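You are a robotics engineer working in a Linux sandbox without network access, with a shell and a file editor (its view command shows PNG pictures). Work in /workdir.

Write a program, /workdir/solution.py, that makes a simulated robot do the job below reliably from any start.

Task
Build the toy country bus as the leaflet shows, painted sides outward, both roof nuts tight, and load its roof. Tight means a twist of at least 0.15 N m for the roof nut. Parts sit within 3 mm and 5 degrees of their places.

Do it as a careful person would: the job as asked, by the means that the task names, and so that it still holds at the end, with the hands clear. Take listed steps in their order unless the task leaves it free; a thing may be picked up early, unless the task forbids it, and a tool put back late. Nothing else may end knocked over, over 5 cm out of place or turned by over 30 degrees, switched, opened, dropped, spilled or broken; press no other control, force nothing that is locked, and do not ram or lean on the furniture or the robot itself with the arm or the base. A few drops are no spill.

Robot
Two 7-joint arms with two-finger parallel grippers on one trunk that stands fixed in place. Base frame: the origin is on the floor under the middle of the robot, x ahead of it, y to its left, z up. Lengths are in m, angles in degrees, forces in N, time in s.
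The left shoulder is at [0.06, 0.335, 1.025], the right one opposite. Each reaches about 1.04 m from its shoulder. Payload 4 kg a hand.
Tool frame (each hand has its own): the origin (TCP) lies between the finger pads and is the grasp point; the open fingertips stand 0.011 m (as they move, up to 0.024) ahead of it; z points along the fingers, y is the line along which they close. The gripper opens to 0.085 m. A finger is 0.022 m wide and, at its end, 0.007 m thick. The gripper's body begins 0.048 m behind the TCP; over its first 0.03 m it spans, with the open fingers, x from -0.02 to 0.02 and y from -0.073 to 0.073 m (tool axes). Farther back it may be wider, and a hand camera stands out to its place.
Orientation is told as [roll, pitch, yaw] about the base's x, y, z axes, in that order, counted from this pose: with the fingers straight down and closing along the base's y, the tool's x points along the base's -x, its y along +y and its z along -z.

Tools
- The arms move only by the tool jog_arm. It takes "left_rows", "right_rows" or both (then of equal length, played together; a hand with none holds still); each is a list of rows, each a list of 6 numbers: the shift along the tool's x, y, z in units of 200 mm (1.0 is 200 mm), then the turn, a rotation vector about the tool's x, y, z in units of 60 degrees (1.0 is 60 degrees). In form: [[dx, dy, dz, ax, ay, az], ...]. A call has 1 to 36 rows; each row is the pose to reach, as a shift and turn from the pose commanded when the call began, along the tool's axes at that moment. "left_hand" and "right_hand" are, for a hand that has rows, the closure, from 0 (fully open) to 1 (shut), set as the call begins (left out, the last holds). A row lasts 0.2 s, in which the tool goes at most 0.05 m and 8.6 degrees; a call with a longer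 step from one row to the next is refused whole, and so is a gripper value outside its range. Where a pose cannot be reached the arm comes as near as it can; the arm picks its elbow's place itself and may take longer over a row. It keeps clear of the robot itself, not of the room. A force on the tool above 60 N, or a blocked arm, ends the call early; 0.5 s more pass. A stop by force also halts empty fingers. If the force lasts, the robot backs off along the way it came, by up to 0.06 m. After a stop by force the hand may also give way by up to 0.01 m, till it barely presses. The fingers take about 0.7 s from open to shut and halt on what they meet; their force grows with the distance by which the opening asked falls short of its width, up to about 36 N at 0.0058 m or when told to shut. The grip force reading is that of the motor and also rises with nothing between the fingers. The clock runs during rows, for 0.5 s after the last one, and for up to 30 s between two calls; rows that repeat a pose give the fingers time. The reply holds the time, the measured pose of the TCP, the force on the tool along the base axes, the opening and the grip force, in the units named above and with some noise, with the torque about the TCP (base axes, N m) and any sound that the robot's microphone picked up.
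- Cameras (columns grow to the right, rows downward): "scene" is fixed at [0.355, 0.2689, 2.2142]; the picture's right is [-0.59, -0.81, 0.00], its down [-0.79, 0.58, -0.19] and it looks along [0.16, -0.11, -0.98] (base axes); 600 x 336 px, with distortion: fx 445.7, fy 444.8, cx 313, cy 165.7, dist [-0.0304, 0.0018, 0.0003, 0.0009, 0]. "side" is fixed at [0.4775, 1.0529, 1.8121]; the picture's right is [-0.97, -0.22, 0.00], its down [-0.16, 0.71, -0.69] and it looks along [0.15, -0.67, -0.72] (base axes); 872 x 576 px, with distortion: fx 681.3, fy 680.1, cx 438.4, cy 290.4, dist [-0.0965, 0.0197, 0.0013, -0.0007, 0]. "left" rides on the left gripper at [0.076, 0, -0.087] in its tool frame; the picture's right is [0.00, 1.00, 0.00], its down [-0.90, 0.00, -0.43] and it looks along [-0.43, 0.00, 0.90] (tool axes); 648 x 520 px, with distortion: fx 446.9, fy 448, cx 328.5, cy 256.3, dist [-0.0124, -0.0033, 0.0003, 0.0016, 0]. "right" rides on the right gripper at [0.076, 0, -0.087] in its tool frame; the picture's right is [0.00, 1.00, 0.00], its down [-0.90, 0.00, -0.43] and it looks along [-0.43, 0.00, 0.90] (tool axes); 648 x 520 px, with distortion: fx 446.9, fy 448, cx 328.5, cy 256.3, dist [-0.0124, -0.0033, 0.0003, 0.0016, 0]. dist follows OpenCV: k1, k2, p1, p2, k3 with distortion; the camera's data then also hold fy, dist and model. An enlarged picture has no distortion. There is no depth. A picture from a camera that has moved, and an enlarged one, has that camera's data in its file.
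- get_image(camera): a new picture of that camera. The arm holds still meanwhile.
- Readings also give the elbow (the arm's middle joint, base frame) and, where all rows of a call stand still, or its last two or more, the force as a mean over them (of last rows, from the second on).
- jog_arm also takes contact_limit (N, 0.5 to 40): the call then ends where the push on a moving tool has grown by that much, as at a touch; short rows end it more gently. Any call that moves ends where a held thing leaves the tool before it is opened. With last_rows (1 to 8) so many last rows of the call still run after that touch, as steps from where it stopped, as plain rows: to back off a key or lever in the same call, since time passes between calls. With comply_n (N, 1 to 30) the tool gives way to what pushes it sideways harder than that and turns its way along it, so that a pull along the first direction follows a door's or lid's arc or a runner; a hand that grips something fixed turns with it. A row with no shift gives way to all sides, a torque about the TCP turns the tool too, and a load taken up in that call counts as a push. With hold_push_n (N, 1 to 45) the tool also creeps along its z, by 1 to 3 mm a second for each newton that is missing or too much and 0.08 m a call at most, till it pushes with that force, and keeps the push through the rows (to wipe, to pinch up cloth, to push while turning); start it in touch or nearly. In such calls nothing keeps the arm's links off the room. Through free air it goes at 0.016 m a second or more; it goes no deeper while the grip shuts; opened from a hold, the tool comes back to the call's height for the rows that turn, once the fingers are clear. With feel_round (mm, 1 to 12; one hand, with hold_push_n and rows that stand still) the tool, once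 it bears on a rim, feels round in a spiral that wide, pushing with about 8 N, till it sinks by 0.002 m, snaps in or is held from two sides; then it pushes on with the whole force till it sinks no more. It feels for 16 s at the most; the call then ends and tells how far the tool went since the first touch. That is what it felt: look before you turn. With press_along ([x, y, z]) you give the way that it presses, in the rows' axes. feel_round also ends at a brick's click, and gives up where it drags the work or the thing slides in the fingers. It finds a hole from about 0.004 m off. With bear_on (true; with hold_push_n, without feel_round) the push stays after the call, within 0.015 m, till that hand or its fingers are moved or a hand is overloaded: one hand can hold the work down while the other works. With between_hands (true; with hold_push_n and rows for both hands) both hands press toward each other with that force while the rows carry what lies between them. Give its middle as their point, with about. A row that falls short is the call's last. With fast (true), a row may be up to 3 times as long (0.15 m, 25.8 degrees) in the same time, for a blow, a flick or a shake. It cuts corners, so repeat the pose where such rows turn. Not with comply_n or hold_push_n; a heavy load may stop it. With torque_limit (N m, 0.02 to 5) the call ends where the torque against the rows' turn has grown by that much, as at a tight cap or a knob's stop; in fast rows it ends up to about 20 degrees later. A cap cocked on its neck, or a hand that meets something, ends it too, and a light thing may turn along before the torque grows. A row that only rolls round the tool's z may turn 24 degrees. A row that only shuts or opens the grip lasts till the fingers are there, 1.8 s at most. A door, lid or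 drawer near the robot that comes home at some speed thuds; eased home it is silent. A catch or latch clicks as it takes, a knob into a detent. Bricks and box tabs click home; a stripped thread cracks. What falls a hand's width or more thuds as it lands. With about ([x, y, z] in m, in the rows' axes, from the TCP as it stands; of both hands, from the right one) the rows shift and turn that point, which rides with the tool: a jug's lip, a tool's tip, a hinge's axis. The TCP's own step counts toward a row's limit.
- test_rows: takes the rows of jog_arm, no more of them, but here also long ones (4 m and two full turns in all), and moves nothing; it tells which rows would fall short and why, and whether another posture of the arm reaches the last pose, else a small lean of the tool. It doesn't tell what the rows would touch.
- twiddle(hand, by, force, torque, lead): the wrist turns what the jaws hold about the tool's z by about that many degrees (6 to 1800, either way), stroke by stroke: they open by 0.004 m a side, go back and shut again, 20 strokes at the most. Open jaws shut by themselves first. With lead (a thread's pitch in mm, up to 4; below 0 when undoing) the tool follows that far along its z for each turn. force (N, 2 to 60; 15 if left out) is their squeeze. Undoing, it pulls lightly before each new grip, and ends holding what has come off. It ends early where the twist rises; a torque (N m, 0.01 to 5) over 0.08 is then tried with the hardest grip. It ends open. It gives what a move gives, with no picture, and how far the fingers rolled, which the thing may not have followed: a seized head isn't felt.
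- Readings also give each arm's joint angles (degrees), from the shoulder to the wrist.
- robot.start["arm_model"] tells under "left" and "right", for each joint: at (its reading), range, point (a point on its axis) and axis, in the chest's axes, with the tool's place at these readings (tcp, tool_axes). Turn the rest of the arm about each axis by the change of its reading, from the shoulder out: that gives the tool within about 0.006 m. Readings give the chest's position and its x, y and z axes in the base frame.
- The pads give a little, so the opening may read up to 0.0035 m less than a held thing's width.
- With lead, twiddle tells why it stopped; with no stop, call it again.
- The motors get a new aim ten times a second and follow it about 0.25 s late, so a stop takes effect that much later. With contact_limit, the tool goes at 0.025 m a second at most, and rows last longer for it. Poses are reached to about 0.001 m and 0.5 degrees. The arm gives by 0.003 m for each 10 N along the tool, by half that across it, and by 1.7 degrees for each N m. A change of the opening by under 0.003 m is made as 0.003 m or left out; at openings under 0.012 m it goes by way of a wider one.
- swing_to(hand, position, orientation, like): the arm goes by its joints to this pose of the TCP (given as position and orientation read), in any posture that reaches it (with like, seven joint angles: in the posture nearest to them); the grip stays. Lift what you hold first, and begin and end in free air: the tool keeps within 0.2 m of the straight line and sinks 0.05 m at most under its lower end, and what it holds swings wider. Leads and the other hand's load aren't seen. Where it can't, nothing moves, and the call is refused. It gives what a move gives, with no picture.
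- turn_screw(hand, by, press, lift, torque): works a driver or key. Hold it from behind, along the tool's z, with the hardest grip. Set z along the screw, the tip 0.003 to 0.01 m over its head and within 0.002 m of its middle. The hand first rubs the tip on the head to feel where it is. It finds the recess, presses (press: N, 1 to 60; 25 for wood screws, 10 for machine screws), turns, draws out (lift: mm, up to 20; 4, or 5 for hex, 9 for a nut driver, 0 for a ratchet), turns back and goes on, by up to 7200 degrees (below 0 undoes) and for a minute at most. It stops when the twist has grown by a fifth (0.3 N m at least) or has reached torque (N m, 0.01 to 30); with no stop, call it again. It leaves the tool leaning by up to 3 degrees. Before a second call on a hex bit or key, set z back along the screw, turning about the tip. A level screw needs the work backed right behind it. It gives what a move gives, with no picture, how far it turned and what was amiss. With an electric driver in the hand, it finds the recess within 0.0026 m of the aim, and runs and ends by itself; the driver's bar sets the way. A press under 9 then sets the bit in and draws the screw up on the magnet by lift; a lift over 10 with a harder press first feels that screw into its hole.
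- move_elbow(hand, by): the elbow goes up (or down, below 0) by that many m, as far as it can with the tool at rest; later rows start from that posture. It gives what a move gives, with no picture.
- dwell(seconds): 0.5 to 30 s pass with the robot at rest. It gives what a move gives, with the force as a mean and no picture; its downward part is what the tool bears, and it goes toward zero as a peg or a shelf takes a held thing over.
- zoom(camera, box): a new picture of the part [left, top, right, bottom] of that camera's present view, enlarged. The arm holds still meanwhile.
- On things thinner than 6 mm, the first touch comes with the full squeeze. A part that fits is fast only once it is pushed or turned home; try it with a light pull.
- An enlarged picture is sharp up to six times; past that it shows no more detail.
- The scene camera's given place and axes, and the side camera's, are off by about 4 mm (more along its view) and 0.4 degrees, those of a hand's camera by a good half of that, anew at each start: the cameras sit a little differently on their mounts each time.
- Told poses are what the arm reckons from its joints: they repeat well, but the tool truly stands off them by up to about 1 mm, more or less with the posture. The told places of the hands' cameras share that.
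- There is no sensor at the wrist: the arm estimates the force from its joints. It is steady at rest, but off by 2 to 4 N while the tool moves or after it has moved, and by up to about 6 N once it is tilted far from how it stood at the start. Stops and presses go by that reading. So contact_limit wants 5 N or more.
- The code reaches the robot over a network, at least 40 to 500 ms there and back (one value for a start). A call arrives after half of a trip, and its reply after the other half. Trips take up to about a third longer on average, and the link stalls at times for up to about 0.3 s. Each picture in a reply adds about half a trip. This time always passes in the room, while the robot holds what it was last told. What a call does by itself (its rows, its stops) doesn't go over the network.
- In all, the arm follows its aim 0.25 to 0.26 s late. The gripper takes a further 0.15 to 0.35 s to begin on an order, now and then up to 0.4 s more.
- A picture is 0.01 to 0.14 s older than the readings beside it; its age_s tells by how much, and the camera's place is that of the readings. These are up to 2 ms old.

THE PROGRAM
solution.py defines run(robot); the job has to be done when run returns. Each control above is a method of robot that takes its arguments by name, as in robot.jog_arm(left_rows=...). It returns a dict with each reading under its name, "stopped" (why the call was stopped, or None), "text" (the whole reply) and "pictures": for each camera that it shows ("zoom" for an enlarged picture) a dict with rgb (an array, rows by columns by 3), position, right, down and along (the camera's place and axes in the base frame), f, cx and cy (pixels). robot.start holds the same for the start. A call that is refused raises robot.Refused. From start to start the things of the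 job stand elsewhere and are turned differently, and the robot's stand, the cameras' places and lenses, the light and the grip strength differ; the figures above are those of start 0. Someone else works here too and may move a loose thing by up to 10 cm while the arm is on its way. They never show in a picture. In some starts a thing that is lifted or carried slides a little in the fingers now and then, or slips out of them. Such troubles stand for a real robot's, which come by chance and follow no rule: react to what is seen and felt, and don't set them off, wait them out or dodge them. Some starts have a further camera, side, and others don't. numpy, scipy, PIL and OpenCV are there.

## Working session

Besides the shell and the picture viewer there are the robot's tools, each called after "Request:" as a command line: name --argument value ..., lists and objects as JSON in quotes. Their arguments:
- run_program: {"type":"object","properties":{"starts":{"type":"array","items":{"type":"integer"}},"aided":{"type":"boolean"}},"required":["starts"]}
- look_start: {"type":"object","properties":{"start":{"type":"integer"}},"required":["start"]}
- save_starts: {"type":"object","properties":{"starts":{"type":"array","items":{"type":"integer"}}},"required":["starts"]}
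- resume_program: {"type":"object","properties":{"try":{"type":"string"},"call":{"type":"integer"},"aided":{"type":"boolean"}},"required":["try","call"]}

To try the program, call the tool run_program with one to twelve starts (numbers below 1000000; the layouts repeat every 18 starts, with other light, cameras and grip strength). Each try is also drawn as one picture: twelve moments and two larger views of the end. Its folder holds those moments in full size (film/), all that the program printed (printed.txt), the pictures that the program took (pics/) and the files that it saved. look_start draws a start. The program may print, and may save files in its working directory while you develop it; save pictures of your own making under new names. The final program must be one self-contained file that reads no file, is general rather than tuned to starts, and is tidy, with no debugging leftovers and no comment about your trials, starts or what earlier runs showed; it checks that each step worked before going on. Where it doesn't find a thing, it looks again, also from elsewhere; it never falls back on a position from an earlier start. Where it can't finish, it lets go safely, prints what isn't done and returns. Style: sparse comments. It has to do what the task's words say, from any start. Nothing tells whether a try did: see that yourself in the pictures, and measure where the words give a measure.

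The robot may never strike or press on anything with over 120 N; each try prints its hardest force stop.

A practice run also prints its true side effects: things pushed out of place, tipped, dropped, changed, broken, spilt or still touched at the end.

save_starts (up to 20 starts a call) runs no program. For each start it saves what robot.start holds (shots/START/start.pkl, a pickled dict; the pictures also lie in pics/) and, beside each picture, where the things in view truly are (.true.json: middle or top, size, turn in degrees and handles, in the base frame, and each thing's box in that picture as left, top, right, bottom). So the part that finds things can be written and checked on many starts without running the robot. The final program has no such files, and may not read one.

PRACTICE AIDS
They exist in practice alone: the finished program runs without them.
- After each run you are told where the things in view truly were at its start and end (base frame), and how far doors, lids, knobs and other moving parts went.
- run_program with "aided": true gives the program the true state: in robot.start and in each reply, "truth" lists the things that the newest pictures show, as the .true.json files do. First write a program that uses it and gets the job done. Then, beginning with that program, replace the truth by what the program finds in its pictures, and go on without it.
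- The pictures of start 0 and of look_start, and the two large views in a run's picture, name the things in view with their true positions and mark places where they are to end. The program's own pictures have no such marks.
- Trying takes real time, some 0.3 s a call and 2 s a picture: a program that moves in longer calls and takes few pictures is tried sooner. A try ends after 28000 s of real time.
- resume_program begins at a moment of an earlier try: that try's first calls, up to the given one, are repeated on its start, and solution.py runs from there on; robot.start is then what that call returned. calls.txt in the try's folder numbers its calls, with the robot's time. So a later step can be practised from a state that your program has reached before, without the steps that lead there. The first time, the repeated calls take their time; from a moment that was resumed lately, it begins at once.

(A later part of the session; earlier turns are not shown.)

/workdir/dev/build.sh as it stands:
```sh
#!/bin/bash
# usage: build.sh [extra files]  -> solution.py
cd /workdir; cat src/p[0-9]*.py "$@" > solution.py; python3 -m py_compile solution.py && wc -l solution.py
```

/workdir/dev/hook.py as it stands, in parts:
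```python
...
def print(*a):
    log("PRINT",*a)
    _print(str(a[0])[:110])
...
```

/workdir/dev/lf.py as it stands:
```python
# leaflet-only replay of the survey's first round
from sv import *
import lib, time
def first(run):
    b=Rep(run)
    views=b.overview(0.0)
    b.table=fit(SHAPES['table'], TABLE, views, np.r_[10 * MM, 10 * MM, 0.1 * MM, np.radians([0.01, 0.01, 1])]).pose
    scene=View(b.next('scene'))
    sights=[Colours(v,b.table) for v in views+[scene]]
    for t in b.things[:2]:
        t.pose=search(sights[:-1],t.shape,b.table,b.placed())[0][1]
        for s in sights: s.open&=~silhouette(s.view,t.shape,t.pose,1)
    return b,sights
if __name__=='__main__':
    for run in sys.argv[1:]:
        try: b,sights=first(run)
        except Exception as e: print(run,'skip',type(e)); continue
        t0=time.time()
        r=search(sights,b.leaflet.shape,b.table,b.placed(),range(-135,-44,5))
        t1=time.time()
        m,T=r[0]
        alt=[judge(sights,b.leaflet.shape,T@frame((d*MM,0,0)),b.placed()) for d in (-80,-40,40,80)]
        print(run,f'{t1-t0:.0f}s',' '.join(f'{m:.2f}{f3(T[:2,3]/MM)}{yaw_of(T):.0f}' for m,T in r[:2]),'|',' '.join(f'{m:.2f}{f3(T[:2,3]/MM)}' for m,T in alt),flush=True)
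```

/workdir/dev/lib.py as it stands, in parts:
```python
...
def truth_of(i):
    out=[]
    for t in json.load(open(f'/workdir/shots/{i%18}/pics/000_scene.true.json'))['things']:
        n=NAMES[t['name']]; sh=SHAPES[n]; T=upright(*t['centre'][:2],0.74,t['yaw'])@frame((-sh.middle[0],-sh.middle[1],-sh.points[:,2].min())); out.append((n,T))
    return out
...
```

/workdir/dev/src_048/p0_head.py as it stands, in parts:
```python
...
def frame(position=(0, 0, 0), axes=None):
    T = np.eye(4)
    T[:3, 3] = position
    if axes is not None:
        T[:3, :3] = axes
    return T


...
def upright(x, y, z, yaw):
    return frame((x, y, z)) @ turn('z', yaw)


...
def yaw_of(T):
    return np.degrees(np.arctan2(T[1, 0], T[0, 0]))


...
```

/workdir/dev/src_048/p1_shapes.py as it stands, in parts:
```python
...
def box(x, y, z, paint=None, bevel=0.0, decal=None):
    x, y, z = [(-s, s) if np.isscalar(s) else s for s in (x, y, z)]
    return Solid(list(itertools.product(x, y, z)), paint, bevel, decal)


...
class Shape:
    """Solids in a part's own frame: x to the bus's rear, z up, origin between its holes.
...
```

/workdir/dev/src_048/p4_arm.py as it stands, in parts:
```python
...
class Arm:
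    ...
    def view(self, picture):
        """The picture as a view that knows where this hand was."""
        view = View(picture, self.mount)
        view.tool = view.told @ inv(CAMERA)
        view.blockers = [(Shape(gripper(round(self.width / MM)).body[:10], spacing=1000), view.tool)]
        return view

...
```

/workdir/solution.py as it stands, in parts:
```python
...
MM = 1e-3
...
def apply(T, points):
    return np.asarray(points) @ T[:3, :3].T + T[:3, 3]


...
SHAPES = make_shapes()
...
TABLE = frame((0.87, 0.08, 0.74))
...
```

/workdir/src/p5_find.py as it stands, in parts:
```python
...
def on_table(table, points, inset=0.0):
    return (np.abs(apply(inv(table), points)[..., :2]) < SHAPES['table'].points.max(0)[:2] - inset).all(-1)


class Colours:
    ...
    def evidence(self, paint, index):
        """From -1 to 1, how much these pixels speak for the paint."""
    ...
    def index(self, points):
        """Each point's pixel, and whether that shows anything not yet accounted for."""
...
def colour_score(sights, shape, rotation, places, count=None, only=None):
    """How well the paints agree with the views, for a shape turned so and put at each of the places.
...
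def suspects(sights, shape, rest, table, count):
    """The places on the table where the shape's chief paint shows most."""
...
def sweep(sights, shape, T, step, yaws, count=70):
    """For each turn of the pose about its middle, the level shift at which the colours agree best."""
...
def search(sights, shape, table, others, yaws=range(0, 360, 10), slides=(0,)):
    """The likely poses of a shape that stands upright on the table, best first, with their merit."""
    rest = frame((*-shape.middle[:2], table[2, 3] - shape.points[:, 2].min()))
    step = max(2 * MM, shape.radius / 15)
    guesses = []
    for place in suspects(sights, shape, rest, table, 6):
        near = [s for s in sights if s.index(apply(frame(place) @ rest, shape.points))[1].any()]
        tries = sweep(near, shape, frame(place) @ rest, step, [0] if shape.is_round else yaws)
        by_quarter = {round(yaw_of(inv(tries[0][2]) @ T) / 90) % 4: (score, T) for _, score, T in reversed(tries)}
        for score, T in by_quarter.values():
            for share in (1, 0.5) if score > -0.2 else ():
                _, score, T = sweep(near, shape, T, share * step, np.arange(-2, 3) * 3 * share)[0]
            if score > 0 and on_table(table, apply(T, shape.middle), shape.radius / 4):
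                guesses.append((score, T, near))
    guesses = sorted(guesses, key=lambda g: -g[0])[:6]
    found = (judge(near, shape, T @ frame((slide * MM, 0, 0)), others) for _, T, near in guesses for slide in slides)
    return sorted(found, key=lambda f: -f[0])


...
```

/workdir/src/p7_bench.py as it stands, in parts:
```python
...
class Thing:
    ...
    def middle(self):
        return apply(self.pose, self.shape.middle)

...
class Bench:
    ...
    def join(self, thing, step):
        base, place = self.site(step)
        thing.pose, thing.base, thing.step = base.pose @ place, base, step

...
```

```bash
cd /workdir; export OMP_NUM_THREADS=1 OPENBLAS_NUM_THREADS=1; python - <<'EOF'
p='src/p5_find.py'; s=open(p).read()
s=s.replace('''    step = max(2 * MM, shape.radius / 15)
    guesses = []
''','''    step, half_width = max(2 * MM, shape.radius / 15), np.ptp(shape.points[:, :2], axis=0).min() / 2
    guesses = []
''')
s=s.replace("on_table(table, apply(T, shape.middle), shape.radius / 4)","on_table(table, apply(T, shape.middle), half_width)")
open(p,'w').write(s)
EOF
diff dev/src_048/p5_find.py src/p5_find.py; cd dev; python - <<'EOF'
from d1 import *
worst=[]
for i in range(18):
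    for n,T in truth_of(i):
        m=apply(inv(TABLE)@T,SHAPES[n].middle)
        worst.append((round(min(0.35-abs(m[0]),0.55-abs(m[1]))/MM-np.ptp(SHAPES[n].points[:,:2],axis=0).min()/2/MM),n,i))
print(sorted(worst)[:8])
EOF
(python sv.py 045_start535 > /tmp/a.txt 2>&1 &); python sv.py 048_start540 > /tmp/b.txt 2>&1; sleep 5; cat /tmp/b.txt /tmp/a.txt | cut -c1-60; cd ..; dev/build.sh; md5sum solution.py; df -h /workdir | tail -1
```

```text
234c234
< def search(sights, shape, table, others, yaws=range(0, 360, 10)):
---
> def search(sights, shape, table, others, yaws=range(0, 360, 10), slides=(0,)):
237c237
<     step = max(2 * MM, shape.radius / 15)
---
>     step, half_width = max(2 * MM, shape.radius / 15), np.ptp(shape.points[:, :2], axis=0).min() / 2
246c246
<             if on_table(table, apply(T, shape.middle)):
---
>             if score > 0 and on_table(table, apply(T, shape.middle), half_width):
249c249,250
<     return sorted((judge(near, shape, T, others) for score, T, near in guesses if score > 0), key=lambda f: -f[0])
---
>     found = (judge(near, shape, T @ frame((slide * MM, 0, 0)), others) for _, T, near in guesses for slide in slides)
>     return sorted(found, key=lambda f: -f[0])
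[(20, 'bonnet', 14), (24, 'board', 13), (25, 'board', 11), (29, 'board', 1), (29, 'bonnet', 5), (30, 'bonnet', 17), (33, 'board', 6), (34, 'bonnet', 2)]
  search chassis 2.23(777.4 73.6)-92 2.23(777.5 73.3)-92 2.2
  search roof 2.26(771.4 416.9)-99 2.20(771.7 416.0)-99 1.92
  search leaflet 1.32(1011.9 150.0)-118 1.31(1009.7 150.3)-1
  search tailboard 1.92(592.3 386.0)-94 1.92(592.3 386.0)-94
  search windscreen 1.88(597.4 463.3)-77 1.86(597.5 463.4)10
  search bonnet 2.15(645.5 225.1)-118 2.15(645.5 225.1)-118 
  search green seat 2.25(626.8 -77.2)-87 2.25(626.8 -77.1)-8
  search orange seat 2.14(586.0 -228.2)-84 2.13(586.3 -228.4
  search purple seat 2.12(614.3 -152.9)-116 2.12(614.3 -153.
  search teal seat 2.19(580.5 -296.7)-73 2.19(580.5 -296.7)-
  search board 1.78(942.5 30.9)75 1.70(947.6 38.9)76 1.56(11
  search board 1.56(1118.6 53.4)69 1.51(1098.2 34.6)82 1.45(
  search crest 2.17(586.0 320.1)-56 2.15(584.8 319.3)-56 2.0
  search ladder 1.91(568.5 -370.8)-86 1.87(568.6 -370.8)94 1
  search grille 1.47(997.8 242.8)172 1.39(1000.0 248.1)-156 
  search sack 1.01(996.8 -16.7)-141 1.00(996.2 -16.5)-142 0.
  search oranges 2.25(671.3 -235.9)80 2.25(671.3 -235.9)80 2
  search suitcase 2.11(665.5 -310.1)98 2.11(665.5 -310.1)-82
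  search nut 2.18(779.0 -396.9)-3 2.18(779.0 -396.9)-3 2.18(
  search nut 2.13(866.7 -249.6)-7 2.13(866.7 -249.6)-7 2.13(
  search wheel 1.98(776.6 -257.5)-6 1.98(776.7 -257.5)-6 1.9
  search churn 1.82(858.0 -157.5)-10 1.62(1018.7 334.6)0 1.6
  search chassis 2.16(777.9 74.0)-92 2.16(777.8 72.7)-92 1.8
  search roof 2.22(772.0 417.6)-99 2.17(772.0 416.6)-99 1.88
  search leaflet 1.76(962.8 145.5)-104 1.76(962.8 145.5)-104
  search tailboard 1.91(592.5 386.7)-93 1.91(592.5 386.7)-93
  search windscreen 2.08(596.9 463.4)-77 2.08(596.9 463.4)10
  search bonnet 2.12(645.7 225.2)-118 2.12(645.7 225.2)-118 
  search green seat 2.23(626.8 -77.6)-87 2.23(626.8 -77.6)-8
  search orange seat 2.17(586.7 -229.4)-83 2.12(586.7 -229.4
  search purple seat 2.27(614.2 -153.4)-116 2.27(614.2 -153.
  search teal seat 2.29(581.2 -297.5)-73 2.29(581.2 -297.5)-
  search board 2.11(577.7 140.7)-91 2.07(613.9 69.4)-89 2.05
  search board 2.07(613.9 69.4)-89 2.05(614.0 69.4)-89 1.71(
  search crest 2.15(585.9 320.4)-55 2.15(585.9 320.4)-55 2.1
  search ladder 1.84(569.2 -371.6)93 1.84(569.2 -371.6)-87 1
  search grille 1.85(588.8 510.6)-86 1.35(560.7 508.6)-86 1.
  search sack 1.84(696.7 -144.0)99 1.84(696.7 -144.0)99 1.82
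  search oranges 2.20(671.4 -236.6)80 2.18(671.4 -236.7)78 2
  search suitcase 2.14(665.8 -310.9)98 2.14(665.8 -310.9)-82
  search nut 2.12(778.9 -397.6)7 2.11(778.9 -397.6)7 1.88(86
  search nut 1.89(867.1 -250.5)3 1.88(867.1 -250.5)5 1.88(86
  search wheel 2.00(776.8 -258.3)-3 1.98(776.8 -258.4)-3 1.9
  search churn 1.89(858.2 -158.4)3 1.88(858.3 -158.4)-7 1.87
(870.8 81.2 740.0) 0.08100115296774335
  search chassis 2.24(779.8 60.5)-83 2.23(779.8 60.8)-83 2.2
  search roof 2.25(829.6 430.1)-70 2.24(829.8 430.0)-70 1.92
  search leaflet 2.13(932.8 28.6)-86 2.13(932.8 28.6)-86 2.1
  search tailboard 1.90(651.0 354.6)-69 1.90(651.0 354.6)-69
  search windscreen 1.98(663.4 456.1)-68 1.97(663.4 456.1)-6
  search bonnet 2.01(609.5 211.8)89 2.01(609.5 211.8)-91 2.0
  search green seat 2.14(584.5 -69.9)-83 2.13(584.6 -69.9)-8
  search orange seat 1.99(613.6 -212.8)-107 1.98(613.6 -212.
  search purple seat 2.10(591.9 -140.6)-93 2.10(591.7 -140.8
  search teal seat 2.07(580.2 -279.3)-105 2.05(580.2 -279.3)
  search board 2.25(550.6 63.3)-91 2.25(550.6 63.3)-91 2.19(
  search board 2.19(668.3 107.5)-89 2.17(668.6 107.3)-89 1.7
  search crest 2.25(610.6 284.7)-106 2.21(610.5 285.0)-105 2
  search ladder 1.87(627.1 -340.4)68 1.86(627.0 -340.4)-112 
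  search grille 1.97(657.1 511.1)-87 1.97(657.1 511.2)-87 1.
  search sack 1.97(656.1 -83.0)-90 1.97(656.1 -83.0)-90 1.96
  search oranges 2.13(696.4 -229.9)98 2.13(696.4 -229.9)98 2
  search suitcase 2.10(694.5 -341.3)76 2.09(694.5 -341.3)76 
  search nut 2.13(785.5 -312.0)0 2.11(730.1 -404.5)0 2.11(73
  search nut 2.11(730.1 -404.5)0 2.11(730.1 -404.5)0 2.11(73
  search wheel 1.93(828.6 -212.0)4 1.93(828.6 -212.0)4 1.92(
  search churn 1.92(738.3 -147.8)6 1.92(738.3 -147.8)6 0.83(
(871.5 79.5 739.9) 0.10592334242482727
2040 solution.py
7a37e73d916e93ccf5f4dbd17dc4e942  solution.py
/dev/vda        252G  7.3G   74G   9% /
```

```bash
cd /workdir; export OMP_NUM_THREADS=1 OPENBLAS_NUM_THREADS=1; cat dev/lastviews.py; python dev/lastviews.py /tmp/lv1.png runs/045_start533 runs/045_start535 runs/045_start536 runs/045_start537 runs/045_start538 runs/045_start539;  python dev/lastviews.py /tmp/lv2.png runs/048_start541 runs/048_start542 runs/048_start543 runs/048_start544 runs/048_start545
```

```text
import sys,glob,cv2,numpy as np
rows=[]
for d in sys.argv[2:]:
    fs=sorted(glob.glob(d+'/pics/*_right.png')+glob.glob(d+'/pics/*_left.png'),key=lambda f:int(f.split('/')[-1].split('_')[0]))[-7:]
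    fs=[fs[0],fs[2],fs[4],fs[6]]
    ims=[cv2.resize(cv2.imread(f),(400,320)) for f in fs]
    r=np.hstack(ims); cv2.putText(r,d[-3:],(5,25),0,0.9,(0,0,255),2); rows.append(r)
cv2.imwrite(sys.argv[1],np.vstack(rows))
```

```bash
cd /workdir/dev; export OMP_NUM_THREADS=1 OPENBLAS_NUM_THREADS=1; cat > lf2.py <<'EOF'
from lf import *
run=sys.argv[1]
b,sights=first(run)
ims=[]
for s in sights:
    ev=s.evidence('paper',np.arange(s.open.size)).reshape(s.open.shape)
    im=s.view.rgb[:,:,::-1].copy()
    e=np.dstack([np.clip(-ev,0,1)*120,np.clip(ev,0,1)*255,np.zeros_like(ev)]).astype(np.uint8)
    ims.append(cv2.resize(np.hstack([im,e]),(640,256)))
ims+= [ims[0]*0]*(-len(ims)%3)
cv2.imwrite('/tmp/lf.png',np.vstack([np.hstack(ims[i:i+3]) for i in range(0,len(ims),3)]))
shape=b.leaflet.shape; table=b.table
rest = frame((*-shape.middle[:2], table[2, 3] - shape.points[:, 2].min())); step=shape.radius/15
for place in suspects(sights, shape, rest, table, 6):
    near = [s for s in sights if s.index(apply(frame(place) @ rest, shape.points))[1].any()]
    tries = sweep(near, shape, frame(place) @ rest, step, range(-135,-44,5))
    by_quarter = {round(yaw_of(inv(tries[0][2]) @ T) / 90) % 4: (score, T) for _, score, T in reversed(tries)}
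    for score, T in by_quarter.values():
        o=f'{f3(place[:2]/MM)} {len(near)} {score:.2f}{f3(T[:2,3]/MM)}{yaw_of(T):.0f}'
        for share in (1, 0.5):
            sm, score, T = sweep(near, shape, T, share * step, np.arange(-2, 3) * 3 * share)[0]
            o+=f' -> {sm:.2f}/{score:.2f}{f3(T[:2,3]/MM)}{yaw_of(T):.0f}'
        print(o)
T=upright(.9622,.1462,.74,-104); print('true',colour_score(sights,shape,T[:3,:3],T[None,:3,3],70))
EOF
python lf2.py 048_start540
```

```text
(987.0 96.8) 4 0.25(993.1 66.9)-60 -> 0.50/0.33(1063.8 102.3)-60 -> 0.50/0.35(1072.7 84.6)-60
(987.0 96.8) 4 0.34(983.6 174.4)-105 -> 0.58/0.36(1036.7 156.7)-105 -> 0.57/0.36(1036.0 154.3)-104
(998.8 308.8) 4 0.08(1020.0 287.6)-135 -> 0.36/0.26(1048.7 209.5)-129 -> 0.45/0.31(1045.7 196.7)-126
(998.8 308.8) 4 0.17(992.5 212.1)-85 -> 0.56/0.34(1045.2 133.7)-91 -> 0.56/0.35(1045.4 138.7)-94
(531.4 -275.7) 7 0.31(349.5 -292.2)-80 -> 0.08/0.26(365.9 -300.0)-86 -> 0.09/0.28(365.9 -291.2)-86
(531.4 -275.7) 7 0.26(365.2 -309.6)-125 -> 0.20/0.42(283.0 -231.1)-131 -> 0.19/0.43(286.3 -236.2)-134
(1059.2 -103.2) 7 0.22(1057.2 -75.8)-50 -> 0.37/0.32(1068.8 2.8)-56 -> 0.42/0.32(1102.8 13.7)-58
(1059.2 -103.2) 7 0.24(1053.0 -6.5)-95 -> 0.47/0.30(1089.7 91.7)-101 -> 0.56/0.36(1073.1 140.8)-104
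(783.1 36.6) 6 -0.08(804.3 192.1)-135 -> 0.17/0.10(889.2 188.5)-132 -> 0.24/0.14(912.5 193.6)-129
(783.1 36.6) 6 -0.12(804.3 57.8)-45 -> -0.04/-0.02(882.4 33.4)-39 -> 0.13/0.09(921.7 -13.8)-36
(1178.9 189.0) 3 0.36(1069.5 142.9)-105 -> 0.56/0.36(1069.5 142.9)-105 -> 0.56/0.36(1069.5 142.9)-105
(1178.9 189.0) 3 0.34(1061.3 106.1)-60 -> 0.49/0.35(1079.0 88.5)-60 -> 0.48/0.35(1070.1 88.5)-60
true (array([0.52850602]), array([0.30722563]))
```

View /tmp/lf.png

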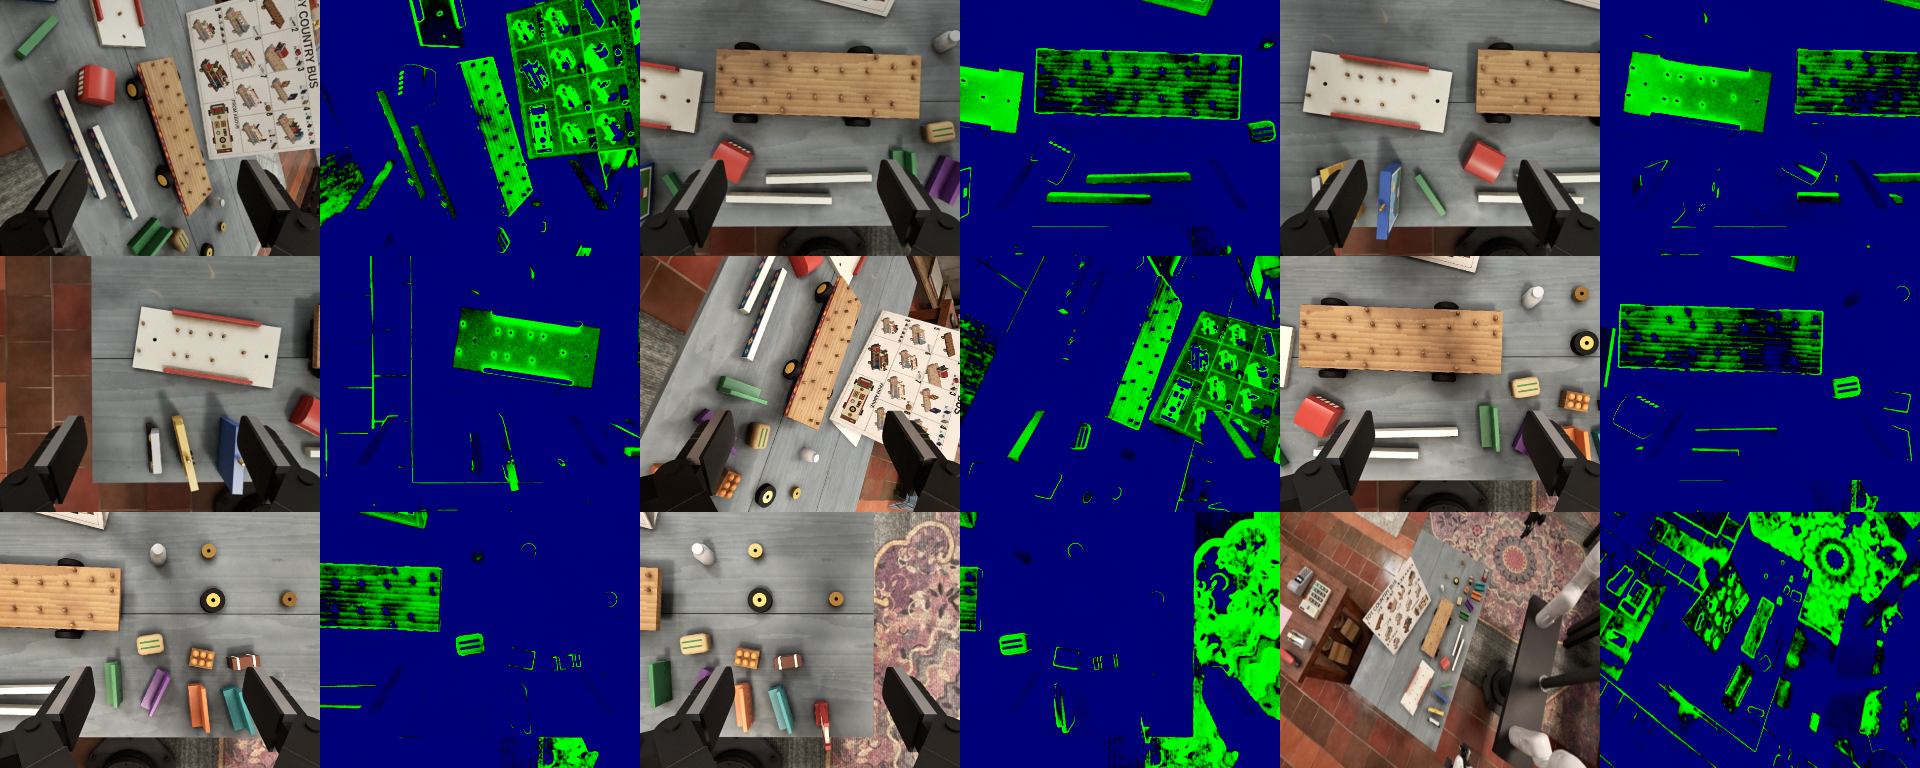

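```bash
cd /workdir; cat src/p1_shapes.py; sed -n 1,132p src/p3_fit.py
```

```text
# ---------------------------------------------------------------- shapes (given in mm)

class Solid:
    """A convex piece. A decal is a flat patch of paint that faces one way."""

    def __init__(self, points, paint=None, bevel=0.0, decal=None):
        self.points = points = np.array(points, float) * MM
        self.paint, self.bevel, self.decal = paint, bevel * MM, decal
        self.hull = hull = ConvexHull(points)
        self.planes, face = np.unique(hull.equations.round(6) + 0.0, axis=0, return_inverse=True)
        self.edges = [(*points[np.delete(corners, k)], self.planes[face[i], :3], self.planes[face[j], :3])
                      for i, corners in enumerate(hull.simplices)
                      for k, j in enumerate(hull.neighbors[i]) if face[i] < face[j]]
        self.middle = (points.min(0) + points.max(0)) / 2
        self.radius = np.linalg.norm(points - self.middle, axis=1).max()

    def holds(self, points):
        return (points @ self.planes[:, :3].T + self.planes[:, 3]).max(-1) < 0

    def moved(self, T):
        return Solid(apply(T, self.points) / MM, self.paint, self.bevel / MM,
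                     None if self.decal is None else T[:3, :3] @ self.decal)

    def scatter(self, spacing):
        """Points strewn over the surface, with their normals."""
        chance = np.random.default_rng(1)
        corners = self.points[self.hull.simplices]
        area = np.linalg.norm(np.cross(corners[:, 1] - corners[:, 0], corners[:, 2] - corners[:, 0]), axis=1) / 2
        face = np.searchsorted(area.cumsum(), np.arange(0.5 * spacing ** 2, area.sum(), spacing ** 2))
        shares = chance.dirichlet((1, 1, 1), len(face))
        return np.einsum('ij,ijk->ik', shares, corners[face]), self.hull.equations[face, :3]

    def sample(self, spacing):
        """Points along the edges and, more thinly, on the faces."""
        edges = [np.linspace(a, b, int(np.linalg.norm(b - a) / spacing) + 2)[1:-1] for a, b, _, _ in self.edges]
        return np.vstack([self.points, self.scatter(2 * spacing)[0], *edges])


def box(x, y, z, paint=None, bevel=0.0, decal=None):
    x, y, z = [(-s, s) if np.isscalar(s) else s for s in (x, y, z)]
    return Solid(list(itertools.product(x, y, z)), paint, bevel, decal)


def lathe(centre, profile, paint=None, axis=2, sides=16, decal=None):
    """A body turned about an axis, from (place along the axis, radius) pairs."""
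    angles = (np.arange(sides) + 0.5) * 2 * np.pi / sides
    rings = [np.insert(np.c_[np.cos(angles), np.sin(angles)] * r + centre, axis, h, axis=1) for h, r in profile]
    return Solid(np.vstack(rings), paint, decal=decal)


def disc(centre, z, radius, paint):
    return lathe(centre, [(z, radius), (z + 0.05, radius)], paint, sides=20, decal=(0, 0, 1))


def peg(x, y, z):
    return lathe((x, y), [(z, 3), (z + 7.5, 3), (z + 9, 1.6)], 'peg', sides=12)


def stud(z):
    return lathe((0, 0), [(z, 2.95), (z + 15, 2.95), (z + 16, 2.0)], 'brass', sides=12)


class Shape:
    """Solids in a part's own frame: x to the bus's rear, z up, origin between its holes.

    mark is the paint that tells the part's front from its back."""

    def __init__(self, solids, spacing=2.5, mark=None, is_round=False):
        self.solids, self.mark, self.is_round = solids, mark, is_round
        self.body = [s for s in solids if s.decal is None]
        self.points = np.vstack([s.points for s in self.body])
        self.middle = (self.points.min(0) + self.points.max(0)) / 2
        self.radius = np.linalg.norm(self.points - self.middle, axis=1).max()
        rows = []
        for owner, solid in enumerate(self.body + [s for s in solids if s.decal is not None]):
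            for a, b, n1, n2 in solid.edges:
                a, b = np.array([a, b]) + np.outer((1, -1), unit(b - a)) * 0.7 * solid.bevel
                length = np.linalg.norm(b - a)
                if solid.decal is not None:
                    if max(n1 @ solid.decal, n2 @ solid.decal) < 0.99:
                        continue
                    n1 = n2 = np.array(solid.decal, float)
                count = max(1, int(length / (spacing * MM)) - 1)
                inset = solid.bevel * (n1 + n2) / (1 + n1 @ n2)
                smooth = solid.decal is None and n1 @ n2 > 0.85
                for k in range(count):
                    rows.append(np.r_[a + (b - a) * (k + 1) / (count + 1) - inset, unit(b - a), n1, n2,
                                      solid.bevel, smooth, min(1.0, length / (spacing * MM)), owner])
        self.edge = np.array(rows)

    def skin(self):
        """Points on the outer surface, their normals and their paints."""
        spacing = np.sqrt(ConvexHull(self.points).area / 900)
        points, normals, paints = [], [], []
        for solid in filter(lambda s: s.paint, self.solids):
            p, n = solid.scatter(spacing)
            bare = ~np.any([other.holds(p + 0.025 * MM * n) for other in self.solids], axis=0)
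            points, normals, paints = points + [p[bare]], normals + [n[bare]], paints + [solid.paint] * bare.sum()
        return np.vstack(points), np.vstack(normals), np.array(paints)

    def cloud(self):
        return np.vstack([solid.sample(5 * MM) for solid in self.body])

    def centre(self):
        """The centre of mass."""
        return np.average([s.points.mean(0) for s in self.body], 0, [s.hull.volume for s in self.body])

    def rests(self):
        """The poses in which the shape lies still over the origin, the upright one first."""
        planes = np.unique(ConvexHull(self.points).equations.round(4) + 0.0, axis=0)
        found = []
        for plane in planes[np.argsort(planes[:, 2])]:
            up = -unit(plane[:3])
            T = frame(axes=Rotation.align_vectors([UP], [up])[0].as_matrix())
            points = apply(T, self.points - self.centre)
            foot = points[points[:, 2] < points[:, 2].min() + 0.1 * MM]
            margin = -ConvexHull(foot[:, :2], qhull_options='QJ').equations[:, 2].max()
            if margin > max(1.5 * MM, -0.04 * foot[0, 2]) and not (self.is_round and abs(up[1]) > 0.01):
                found.append(frame((*-apply(T, self.middle)[:2], -apply(T, self.points)[:, 2].min())) @ T)
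        return found

    def rest_like(self, T):
        return max(self.rests, key=lambda rest: rest[2, :3] @ T[2, :3])

    def unrolled(self, T):
        """A round shape that doesn't stand is rolled about its axis until its y lies level."""
        if self.is_round and abs(T[2, 2]) < 0.995:
            return T @ turn('z', np.degrees(np.arctan2(T[2, 1], T[2, 0])))
        return T

    def laid(self, T, level):
        """The pose nearest to T in which the shape rests on that level."""
        rest = self.rest_like(T)
        tip = Rotation.align_vectors([UP], [T[:3, :3] @ rest[2, :3]])[0].as_matrix()
        T = frame(apply(T, self.middle), tip @ T[:3, :3]) @ frame(-self.middle)
        return raised(T, level + rest[2, 3] - T[2, 3])

    def misfit(self, T, goal):
        """How far the foot stands above its place at the most, and how far beside it."""
        if self.is_round:
            T = T @ turn('z', yaw_of(inv(T) @ goal))
        foot = 0.8 * self.points[self.points[:, 2] < self.points[:, 2].min() + MM]
        off = apply(T, foot) - apply(goal, foot)
        return off[:, 2].max(), np.linalg.norm(off[:, :2], axis=1).max()

    def offset(self, T, U):
        """How far the shape's points lie apart in two poses at the most."""
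        if self.is_round:
            T = T @ turn('z', yaw_of(inv(T) @ U))
        return np.linalg.norm(apply(T, self.points) - apply(U, self.points), axis=1).max()

    def holds(self, points):
        return np.any([solid.holds(points) for solid in self.body], axis=0)

    def outline(self, eye):
        """Points, directions and weights of the edges that face an eye given in this frame."""
        centre, along, n1, n2 = np.split(self.edge[:, :12], 4, axis=1)
        bevel, smooth, weight, owner = self.edge[:, 12:].T
        ray = unit(eye - centre)
        face1, face2 = (ray * n1).sum(1), (ray * n2).sum(1)
        rim = (face1 > 0) != (face2 > 0)
        crease = (face1 > 0) & (face2 > 0) & (smooth == 0)
        outward = unit(np.cross(along, ray))
        outward *= np.sign((outward * (n1 + n2)).sum(1))[:, None]
        points = centre + bevel[:, None] * np.where(rim[:, None], outward, unit(n1 + n2))
        keep = (rim | crease) & (np.abs((along * ray).sum(1)) < 0.97)
        keep[keep] = ~hidden(self.body, points[keep], eye, -0.15 * MM, owner[keep])
        facing = np.where(smooth, 1.0, np.minimum(np.maximum(face1, face2) / 0.25, 1.0))
        return points[keep], along[keep], (weight * facing * np.exp(-(crease * bevel) / MM))[keep]


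def hidden(solids, points, eye, margin, owner=-1):
    """Which points have one of the solids between them and the eye."""
    ray = eye - points
    reach = unit(ray)
    blocked = np.zeros(len(points), bool)
    for k, solid in enumerate(solids):
        offset = solid.middle - points
        miss = (offset ** 2).sum(1) - np.maximum((offset * reach).sum(1), 0) ** 2
        near = np.flatnonzero((miss < (solid.radius + 2 * abs(margin)) ** 2) & ~blocked & (owner != k))
        if len(near):
            room = margin - solid.planes[:, 3] - points[near] @ solid.planes[:, :3].T
            rate = ray[near] @ solid.planes[:, :3].T
            t = room / np.where(np.abs(rate) < 1e-12, 1e-12, rate)
            enter = np.where(rate <= -1e-12, t, 0).max(1)
            leave = np.where(rate > -1e-12, t, 1).min(1)
            blocked[near] = enter < leave
    return blocked


# ---------------------------------------------------------------- pictures and edge fitting

Fit = collections.namedtuple('Fit', 'pose quality extent')


class View:
    """A picture, freed of distortion, with its camera's pose and the things that may block it."""

    def __init__(self, picture, mount=np.eye(4)):
        self.rgb = picture['rgb']
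        self.K = np.array([[picture['f'], 0, picture['cx']],
                           [0, picture.get('fy', picture['f']), picture['cy']], [0, 0, 1.0]])
        if 'dist' in picture:
            self.rgb = cv2.undistort(self.rgb, self.K, np.array(picture['dist'], float))
        axes = Rotation.from_matrix(np.c_[picture['right'], picture['down'], picture['along']])
        self.told = frame(picture['position'], axes.as_matrix())
        self.pose = self.told @ mount
        self.size = np.array(self.rgb.shape[1::-1])
        self.tone = self.rgb.astype(np.float32) + 40
        self.blockers = []

    @property
    def eye(self):
        return self.pose[:3, 3]

    def project(self, points):
        local = apply(inv(self.pose), points)
        return (local / np.maximum(local[..., 2:], 1e-3)) @ self.K[:2].T

    def cast(self, pixel, z):
        """Where a pixel's ray meets the level z."""
        ray = self.pose[:3, :3] @ np.linalg.solve(self.K, np.r_[pixel, 1])
        return self.eye + ray * (z - self.eye[2]) / min(ray[2], -1e-3)

    def sees(self, points, others=()):
        pixels = self.project(points)
        seen = ((pixels > 6) & (pixels < self.size - 7)).all(1)
        for shape, T in [*self.blockers, *others]:
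            back = inv(T)
            seen[seen] = ~hidden(shape.body, apply(back, points[seen]), apply(back, self.eye), 0.0)
        return seen


class Profiles:
    """Edge strength across a shape's outline in one view, and how the outline moves with the pose."""

    def __init__(self, view, shape, T, basis, sigma, others):
        points, along, weight = shape.outline(apply(inv(T), view.eye))
        points, along = apply(T, points), along @ T[:3, :3].T
        seen = view.sees(points, others)
        points, along, self.weight = points[seen], along[seen], weight[seen]
        self.points, self.count = points, len(points)
        if not self.count:
            return
        pixels = view.project(points)
        tangent = unit(view.project(points + 1e-4 * along) - pixels)
        normal = tangent @ np.array([[0, 1.0], [-1.0, 0]])
        shift = np.stack([((view.project(points + 1e-5 * axis) - pixels) * normal).sum(1) / 1e-5
                          for axis in basis[:3, :3].T], 1)
        self.J = np.c_[shift, np.cross(apply(inv(basis), points), shift)]
        self.doubt = np.median(np.linalg.norm(self.J * sigma, axis=1))
        self.step = max(0.5, self.doubt / 6)
        self.offsets = np.arange(-30, 31) * self.step
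        tone = cv2.GaussianBlur(view.tone, (0, 0), max(0.7, self.step))
        lines = 0
        for slide in (-1.5, 0, 1.5):
            grid = (pixels + slide * tangent)[:, None] + self.offsets[None, :, None] * normal[:, None]
            lines = lines + cv2.remap(tone, grid.astype(np.float32), None, cv2.INTER_LINEAR,
                                      borderMode=cv2.BORDER_REPLICATE) / 3
        rise = np.gradient(lines, axis=1) / min(self.step, 1.0)
        slope, contrast = np.linalg.norm(rise, axis=2), np.linalg.norm(rise / lines, axis=2)
        strength = contrast ** 2 / (contrast ** 2 + 0.04 ** 2)
        left, mid, right = slope[:, :-2], slope[:, 1:-1], slope[:, 2:]
        peak = (mid > left) & (mid >= right)
        self.peaks = np.pad(np.where(peak, strength[:, 1:-1], 0), ((0, 0), (1, 1)))
        bend = np.minimum(left - 2 * mid + right, -1e-9)
        self.places = self.offsets + np.pad(np.where(peak, (left - right) / (2 * bend), 0), ((0, 0), (1, 1))) * self.step

    def score(self, steps):
        blurred = cv2.GaussianBlur(self.peaks.astype(np.float32), (13, 1), 1.6)
        index = np.clip(np.rint(steps @ self.J.T / self.step).astype(int) + 30, 0, 60)
        return np.minimum(blurred, 0.25)[np.arange(self.count), index] @ self.weight

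    def pull(self, step, width):
        """For each sample, the offset to the edges near it and the trust in that."""
        miss = self.places - (self.J @ step)[:, None]
        share = self.peaks * np.exp(-0.5 * (miss / (width * self.step)) ** 2)
        total = share.sum(1)
        return (share * miss).sum(1) / np.maximum(total, 1e-9), total / (total + 0.15)


def fit(shape, T, views, sigma, others=(), axes=None):
    """Moves the pose T until the shape's edges lie on those in the views.

    sigma is the doubt in T along and about the axes (the base's if left out).
    Returns the pose, the share of the outline that found an edge, and how much of the outline shows."""
    chance = np.random.default_rng(0)
    basis = frame(apply(T, shape.middle), axes)
    total = np.zeros(6)
    for scale in (1.0, 0.35, 0.1, 0.0):
        now = basis @ twist(total) @ inv(basis) @ T
        centre = basis @ frame(total[:3])
        sets = [Profiles(view, shape, now, centre, sigma * scale, others) for view in views]
        sets = [s for s in sets if s.count > 4]
        if not sets:
            return Fit(T, 0.0, 0.0)
        step = np.zeros(6)
        if max(s.doubt for s in sets) > 0.8:
            steps = chance.normal(size=(2500, 6)) * sigma * scale
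            steps[0] = 0
            step = steps[np.argmax(sum(s.score(steps) for s in sets))]
        for width in (3.0, 2.5, 2.0, 1.5, 1.5, 1.5):
            H, g = np.diag(sigma ** -2.0), -(total + step) / sigma ** 2
            for s in sets:
                miss, trust = s.pull(step, width)
                w = trust * s.weight / (2.5 * s.step) ** 2 / (1 + s.weight.sum() / 30)
                H, g = H + s.J.T @ (s.J * w[:, None]), g + s.J.T @ (w * miss)
            step = step + np.linalg.solve(H, g)
        extent = sum(s.weight.sum() for s in sets)
        quality = sum(s.pull(step, 2.0)[1] @ s.weight for s in sets) / extent / 0.87
        total = np.r_[total[:3] + step[:3], untwist(twist(step) @ twist(total))[3:]]
    return Fit(basis @ twist(total) @ inv(basis) @ T, quality, extent)


def fit_ends(shape, T, views, sigma, others):
    """Long edges fit anywhere along a slender shape, so this tries it at several places along its x."""
    shifts = np.r_[0, -21:-4:2, 5:22:2]
    fits = [fit(shape, T @ frame((x * MM, 0, 0)), views, sigma, others) for x in shifts]
    gains = [found.extent * (found.quality - 0.6 - 0.012 * (x != 0)) - 0.05 * abs(x) for found, x in zip(fits, shifts)]
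    return fits[np.argmax(gains)].pose
```

View /tmp/lv1.png

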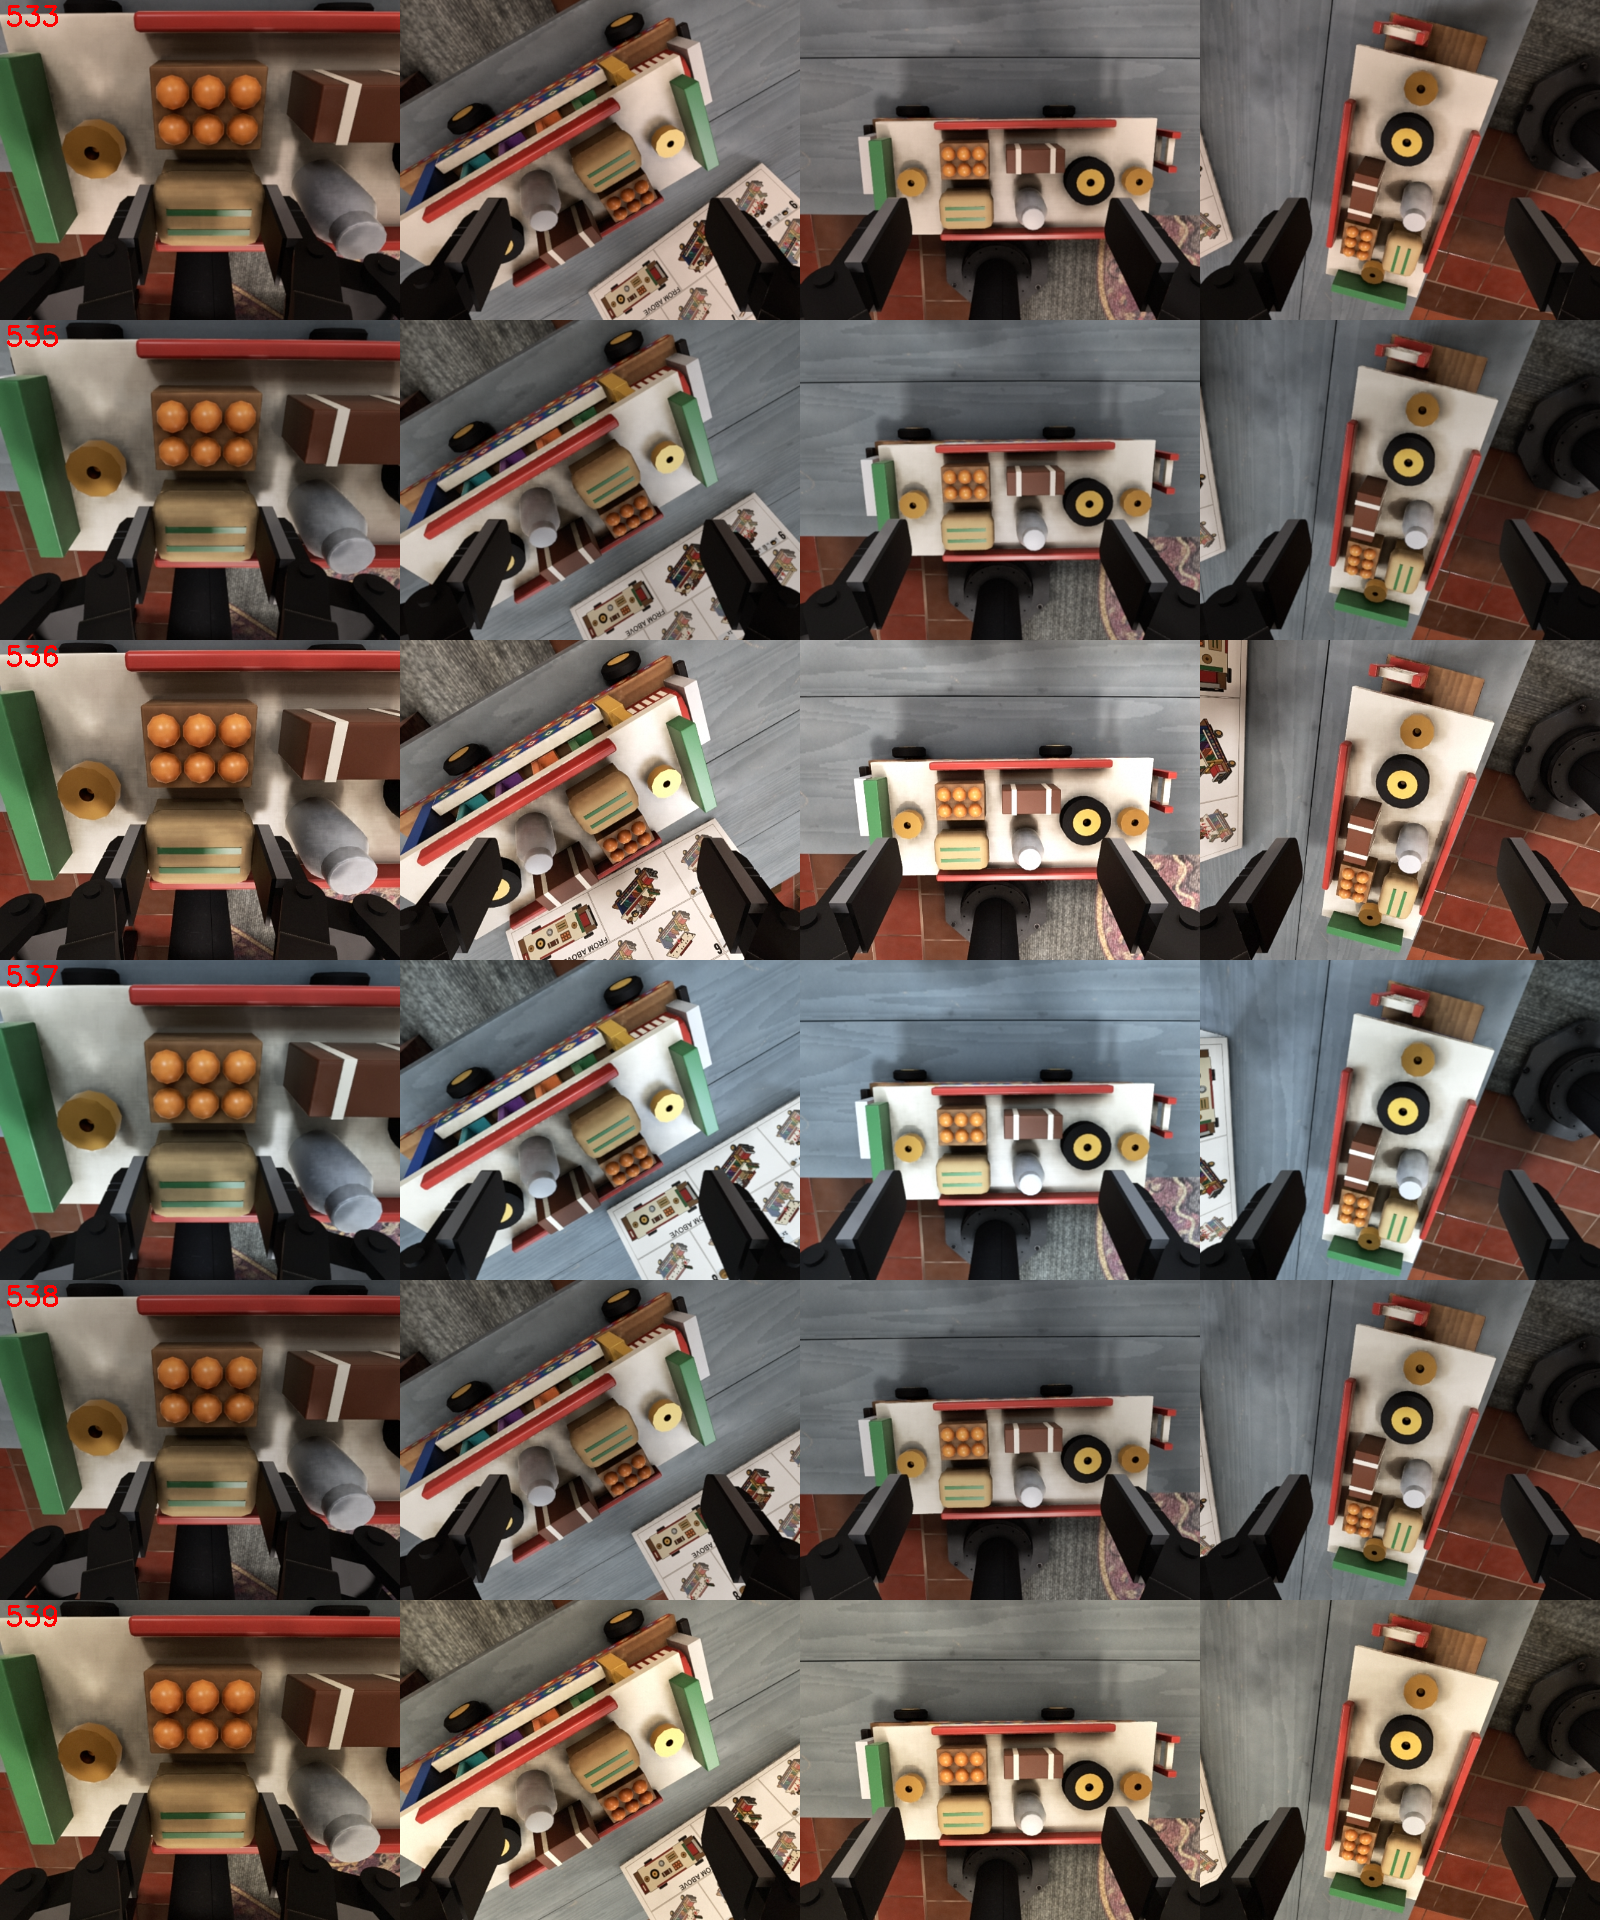

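```bash
cd /workdir/dev; export OMP_NUM_THREADS=1 OPENBLAS_NUM_THREADS=1; cat > lf3.py <<'EOF'
from lf import *
for run in sys.argv[1:]:
  b,sights=first(run)
  real=b.leaflet.shape; table=b.table
  for depth in (60,):
    shape=Shape(real.solids+[box(210,(-depth,-5),(0,0.05),'table',decal=(0,0,1))],6.0)
    rest = frame((*-shape.middle[:2], table[2, 3] - shape.points[:, 2].min())); step=shape.radius/15
    out=[]
    for place in suspects(sights, shape, rest, table, 6):
        near = [s for s in sights if s.index(apply(frame(place) @ rest, shape.points))[1].any()]
        for use in (near,sights):
          tries = sweep(use, shape, frame(place) @ rest, step, range(-135,-44,5))
          by_quarter = {round(yaw_of(inv(tries[0][2]) @ T) / 90) % 4: (score, T) for _, score, T in reversed(tries)}
          for score, T in by_quarter.values():
            for share in (1, 0.5):
                sm, score, T = sweep(use, shape, T, share * step, np.arange(-2, 3) * 3 * share)[0]
            if on_table(table,apply(T,shape.middle)): out.append((use is sights,score,T))
    for k in (False,True):
        print(run,depth,k,' '.join(f'{s:.2f}({T[0,3]/MM:.0f} {T[1,3]/MM:.0f}){yaw_of(T):.0f}' for u,s,T in sorted(out,key=lambda o:-o[1]) if u==k)[:170],flush=True)
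EOF
(python lf3.py 045_start534 045_start536 045_start539 048_start541 > /tmp/a.txt 2>&1 &); python lf3.py 048_start540 044_start527 048_start544 044_start532 > /tmp/b.txt 2>&1; sleep 3; cat /tmp/b.txt /tmp/a.txt
```

```text
048_start540 60 False 0.35(1052 144)-97 0.34(970 152)-107 0.34(1037 195)-122 0.32(1093 117)-89 0.32(956 46)-94 0.31(1044 94)-67 0.30(1088 93)-53 0.27(933 188)-139 0.12(910 14)-46
048_start540 60 True 0.34(1053 208)-128 0.34(964 171)-106 0.34(970 152)-107 0.33(945 109)-87 0.31(947 46)-94 0.30(973 72)-72 0.29(998 134)-70 0.10(910 14)-46 -0.04(876 157)-104
044_start527 60 False 0.48(916 75)-70 0.47(966 150)-101 0.47(913 139)-82 0.46(946 49)-66 0.45(1040 221)-129 0.37(909 55)-58 0.36(947 124)-117 0.25(911 184)-124 0.05(480 -434)-78
044_start527 60 True 0.44(913 139)-82 0.43(1041 214)-130 0.43(921 81)-80 0.42(926 71)-69 0.39(922 143)-102 0.38(903 146)-66 0.37(948 125)-118 0.21(919 257)-132 0.05(480 -434)-78
048_start544 60 False 0.49(923 50)-107 0.49(939 53)-107 0.48(915 50)-105 0.46(911 44)-88 0.46(1013 -11)-68 0.45(1009 -21)-63 0.45(993 -88)-63 0.43(956 32)-126 0.43(1017 -7)-54 0.30(894 94)-132
048_start544 60 True 0.49(939 53)-107 0.49(923 50)-107 0.48(913 31)-101 0.48(915 50)-105 0.47(1015 21)-67 0.46(1013 -11)-68 0.45(993 -88)-63 0.43(1020 -2)-51 0.41(940 52)-127 0.30(894 94)-132
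044_start532 60 False 0.61(948 231)-110 0.60(1020 127)-67 0.59(950 237)-110 0.59(1025 124)-62 0.59(1037 198)-138 0.55(957 239)-121 0.50(992 100)-73 0.34(909 207)-126 0.32(903 59)-50 0.29(905 5
044_start532 60 True 0.60(1020 127)-67 0.59(947 228)-108 0.59(1025 124)-62 0.58(949 235)-109 0.54(1026 223)-136 0.53(954 226)-118 0.48(992 100)-73 0.34(909 207)-126 0.29(905 54)-42 0.27(903 5
045_start534 60 False 0.42(919 48)-93 0.39(893 20)-96 0.38(976 -5)-59 0.36(930 75)-128 0.33(883 -115)-90 0.27(896 79)-128 0.24(880 81)-129 0.24(889 -159)-60 0.16(879 -171)-44 -0.03(678 -28)-45
045_start534 60 True 0.39(893 20)-96 0.38(901 68)-94 0.38(976 -5)-59 0.36(1002 60)-129 0.35(884 -100)-99 0.24(882 83)-130 0.23(878 88)-128 0.23(880 -159)-60 0.16(872 -173)-42
045_start536 60 False 0.41(854 -92)-87 0.38(855 -12)-95 0.35(889 10)-111 0.34(860 -83)-73 0.31(967 -82)-59 0.31(834 -134)-56 0.30(845 71)-132 0.25(827 55)-127 0.25(838 -141)-45
045_start536 60 True 0.38(855 -12)-95 0.38(858 -7)-101 0.38(854 -16)-96 0.32(850 84)-136 0.32(877 -89)-74 0.29(848 95)-130 0.28(834 -134)-56 0.27(908 -86)-56 0.25(838 -141)-45
045_start539 60 False 0.45(936 158)-85 0.42(929 174)-88 0.42(964 102)-71 0.42(960 202)-117 0.38(1018 209)-129 0.35(947 43)-87 0.31(938 83)-52 0.28(939 261)-121
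045_start539 60 True 0.44(940 146)-77 0.42(933 144)-81 0.42(936 158)-85 0.38(1051 198)-121 0.34(1027 200)-129 0.34(947 87)-87 0.33(956 200)-116 0.30(938 83)-52 0.26(939 181)-121
048_start541 60 False 0.62(874 -13)-92 0.55(884 -87)-78 0.55(884 17)-99 0.54(874 -64)-85 0.53(974 -66)-51 0.47(853 94)-140 0.46(858 81)-134 0.44(912 22)-129 0.33(857 -137)-48
048_start541 60 True 0.54(874 -13)-92 0.54(874 -64)-85 0.52(884 17)-99 0.52(967 -59)-50 0.42(845 93)-129 0.42(921 4)-129 0.41(846 59)-126 0.37(858 -135)-51 0.36(882 -79)-58
```

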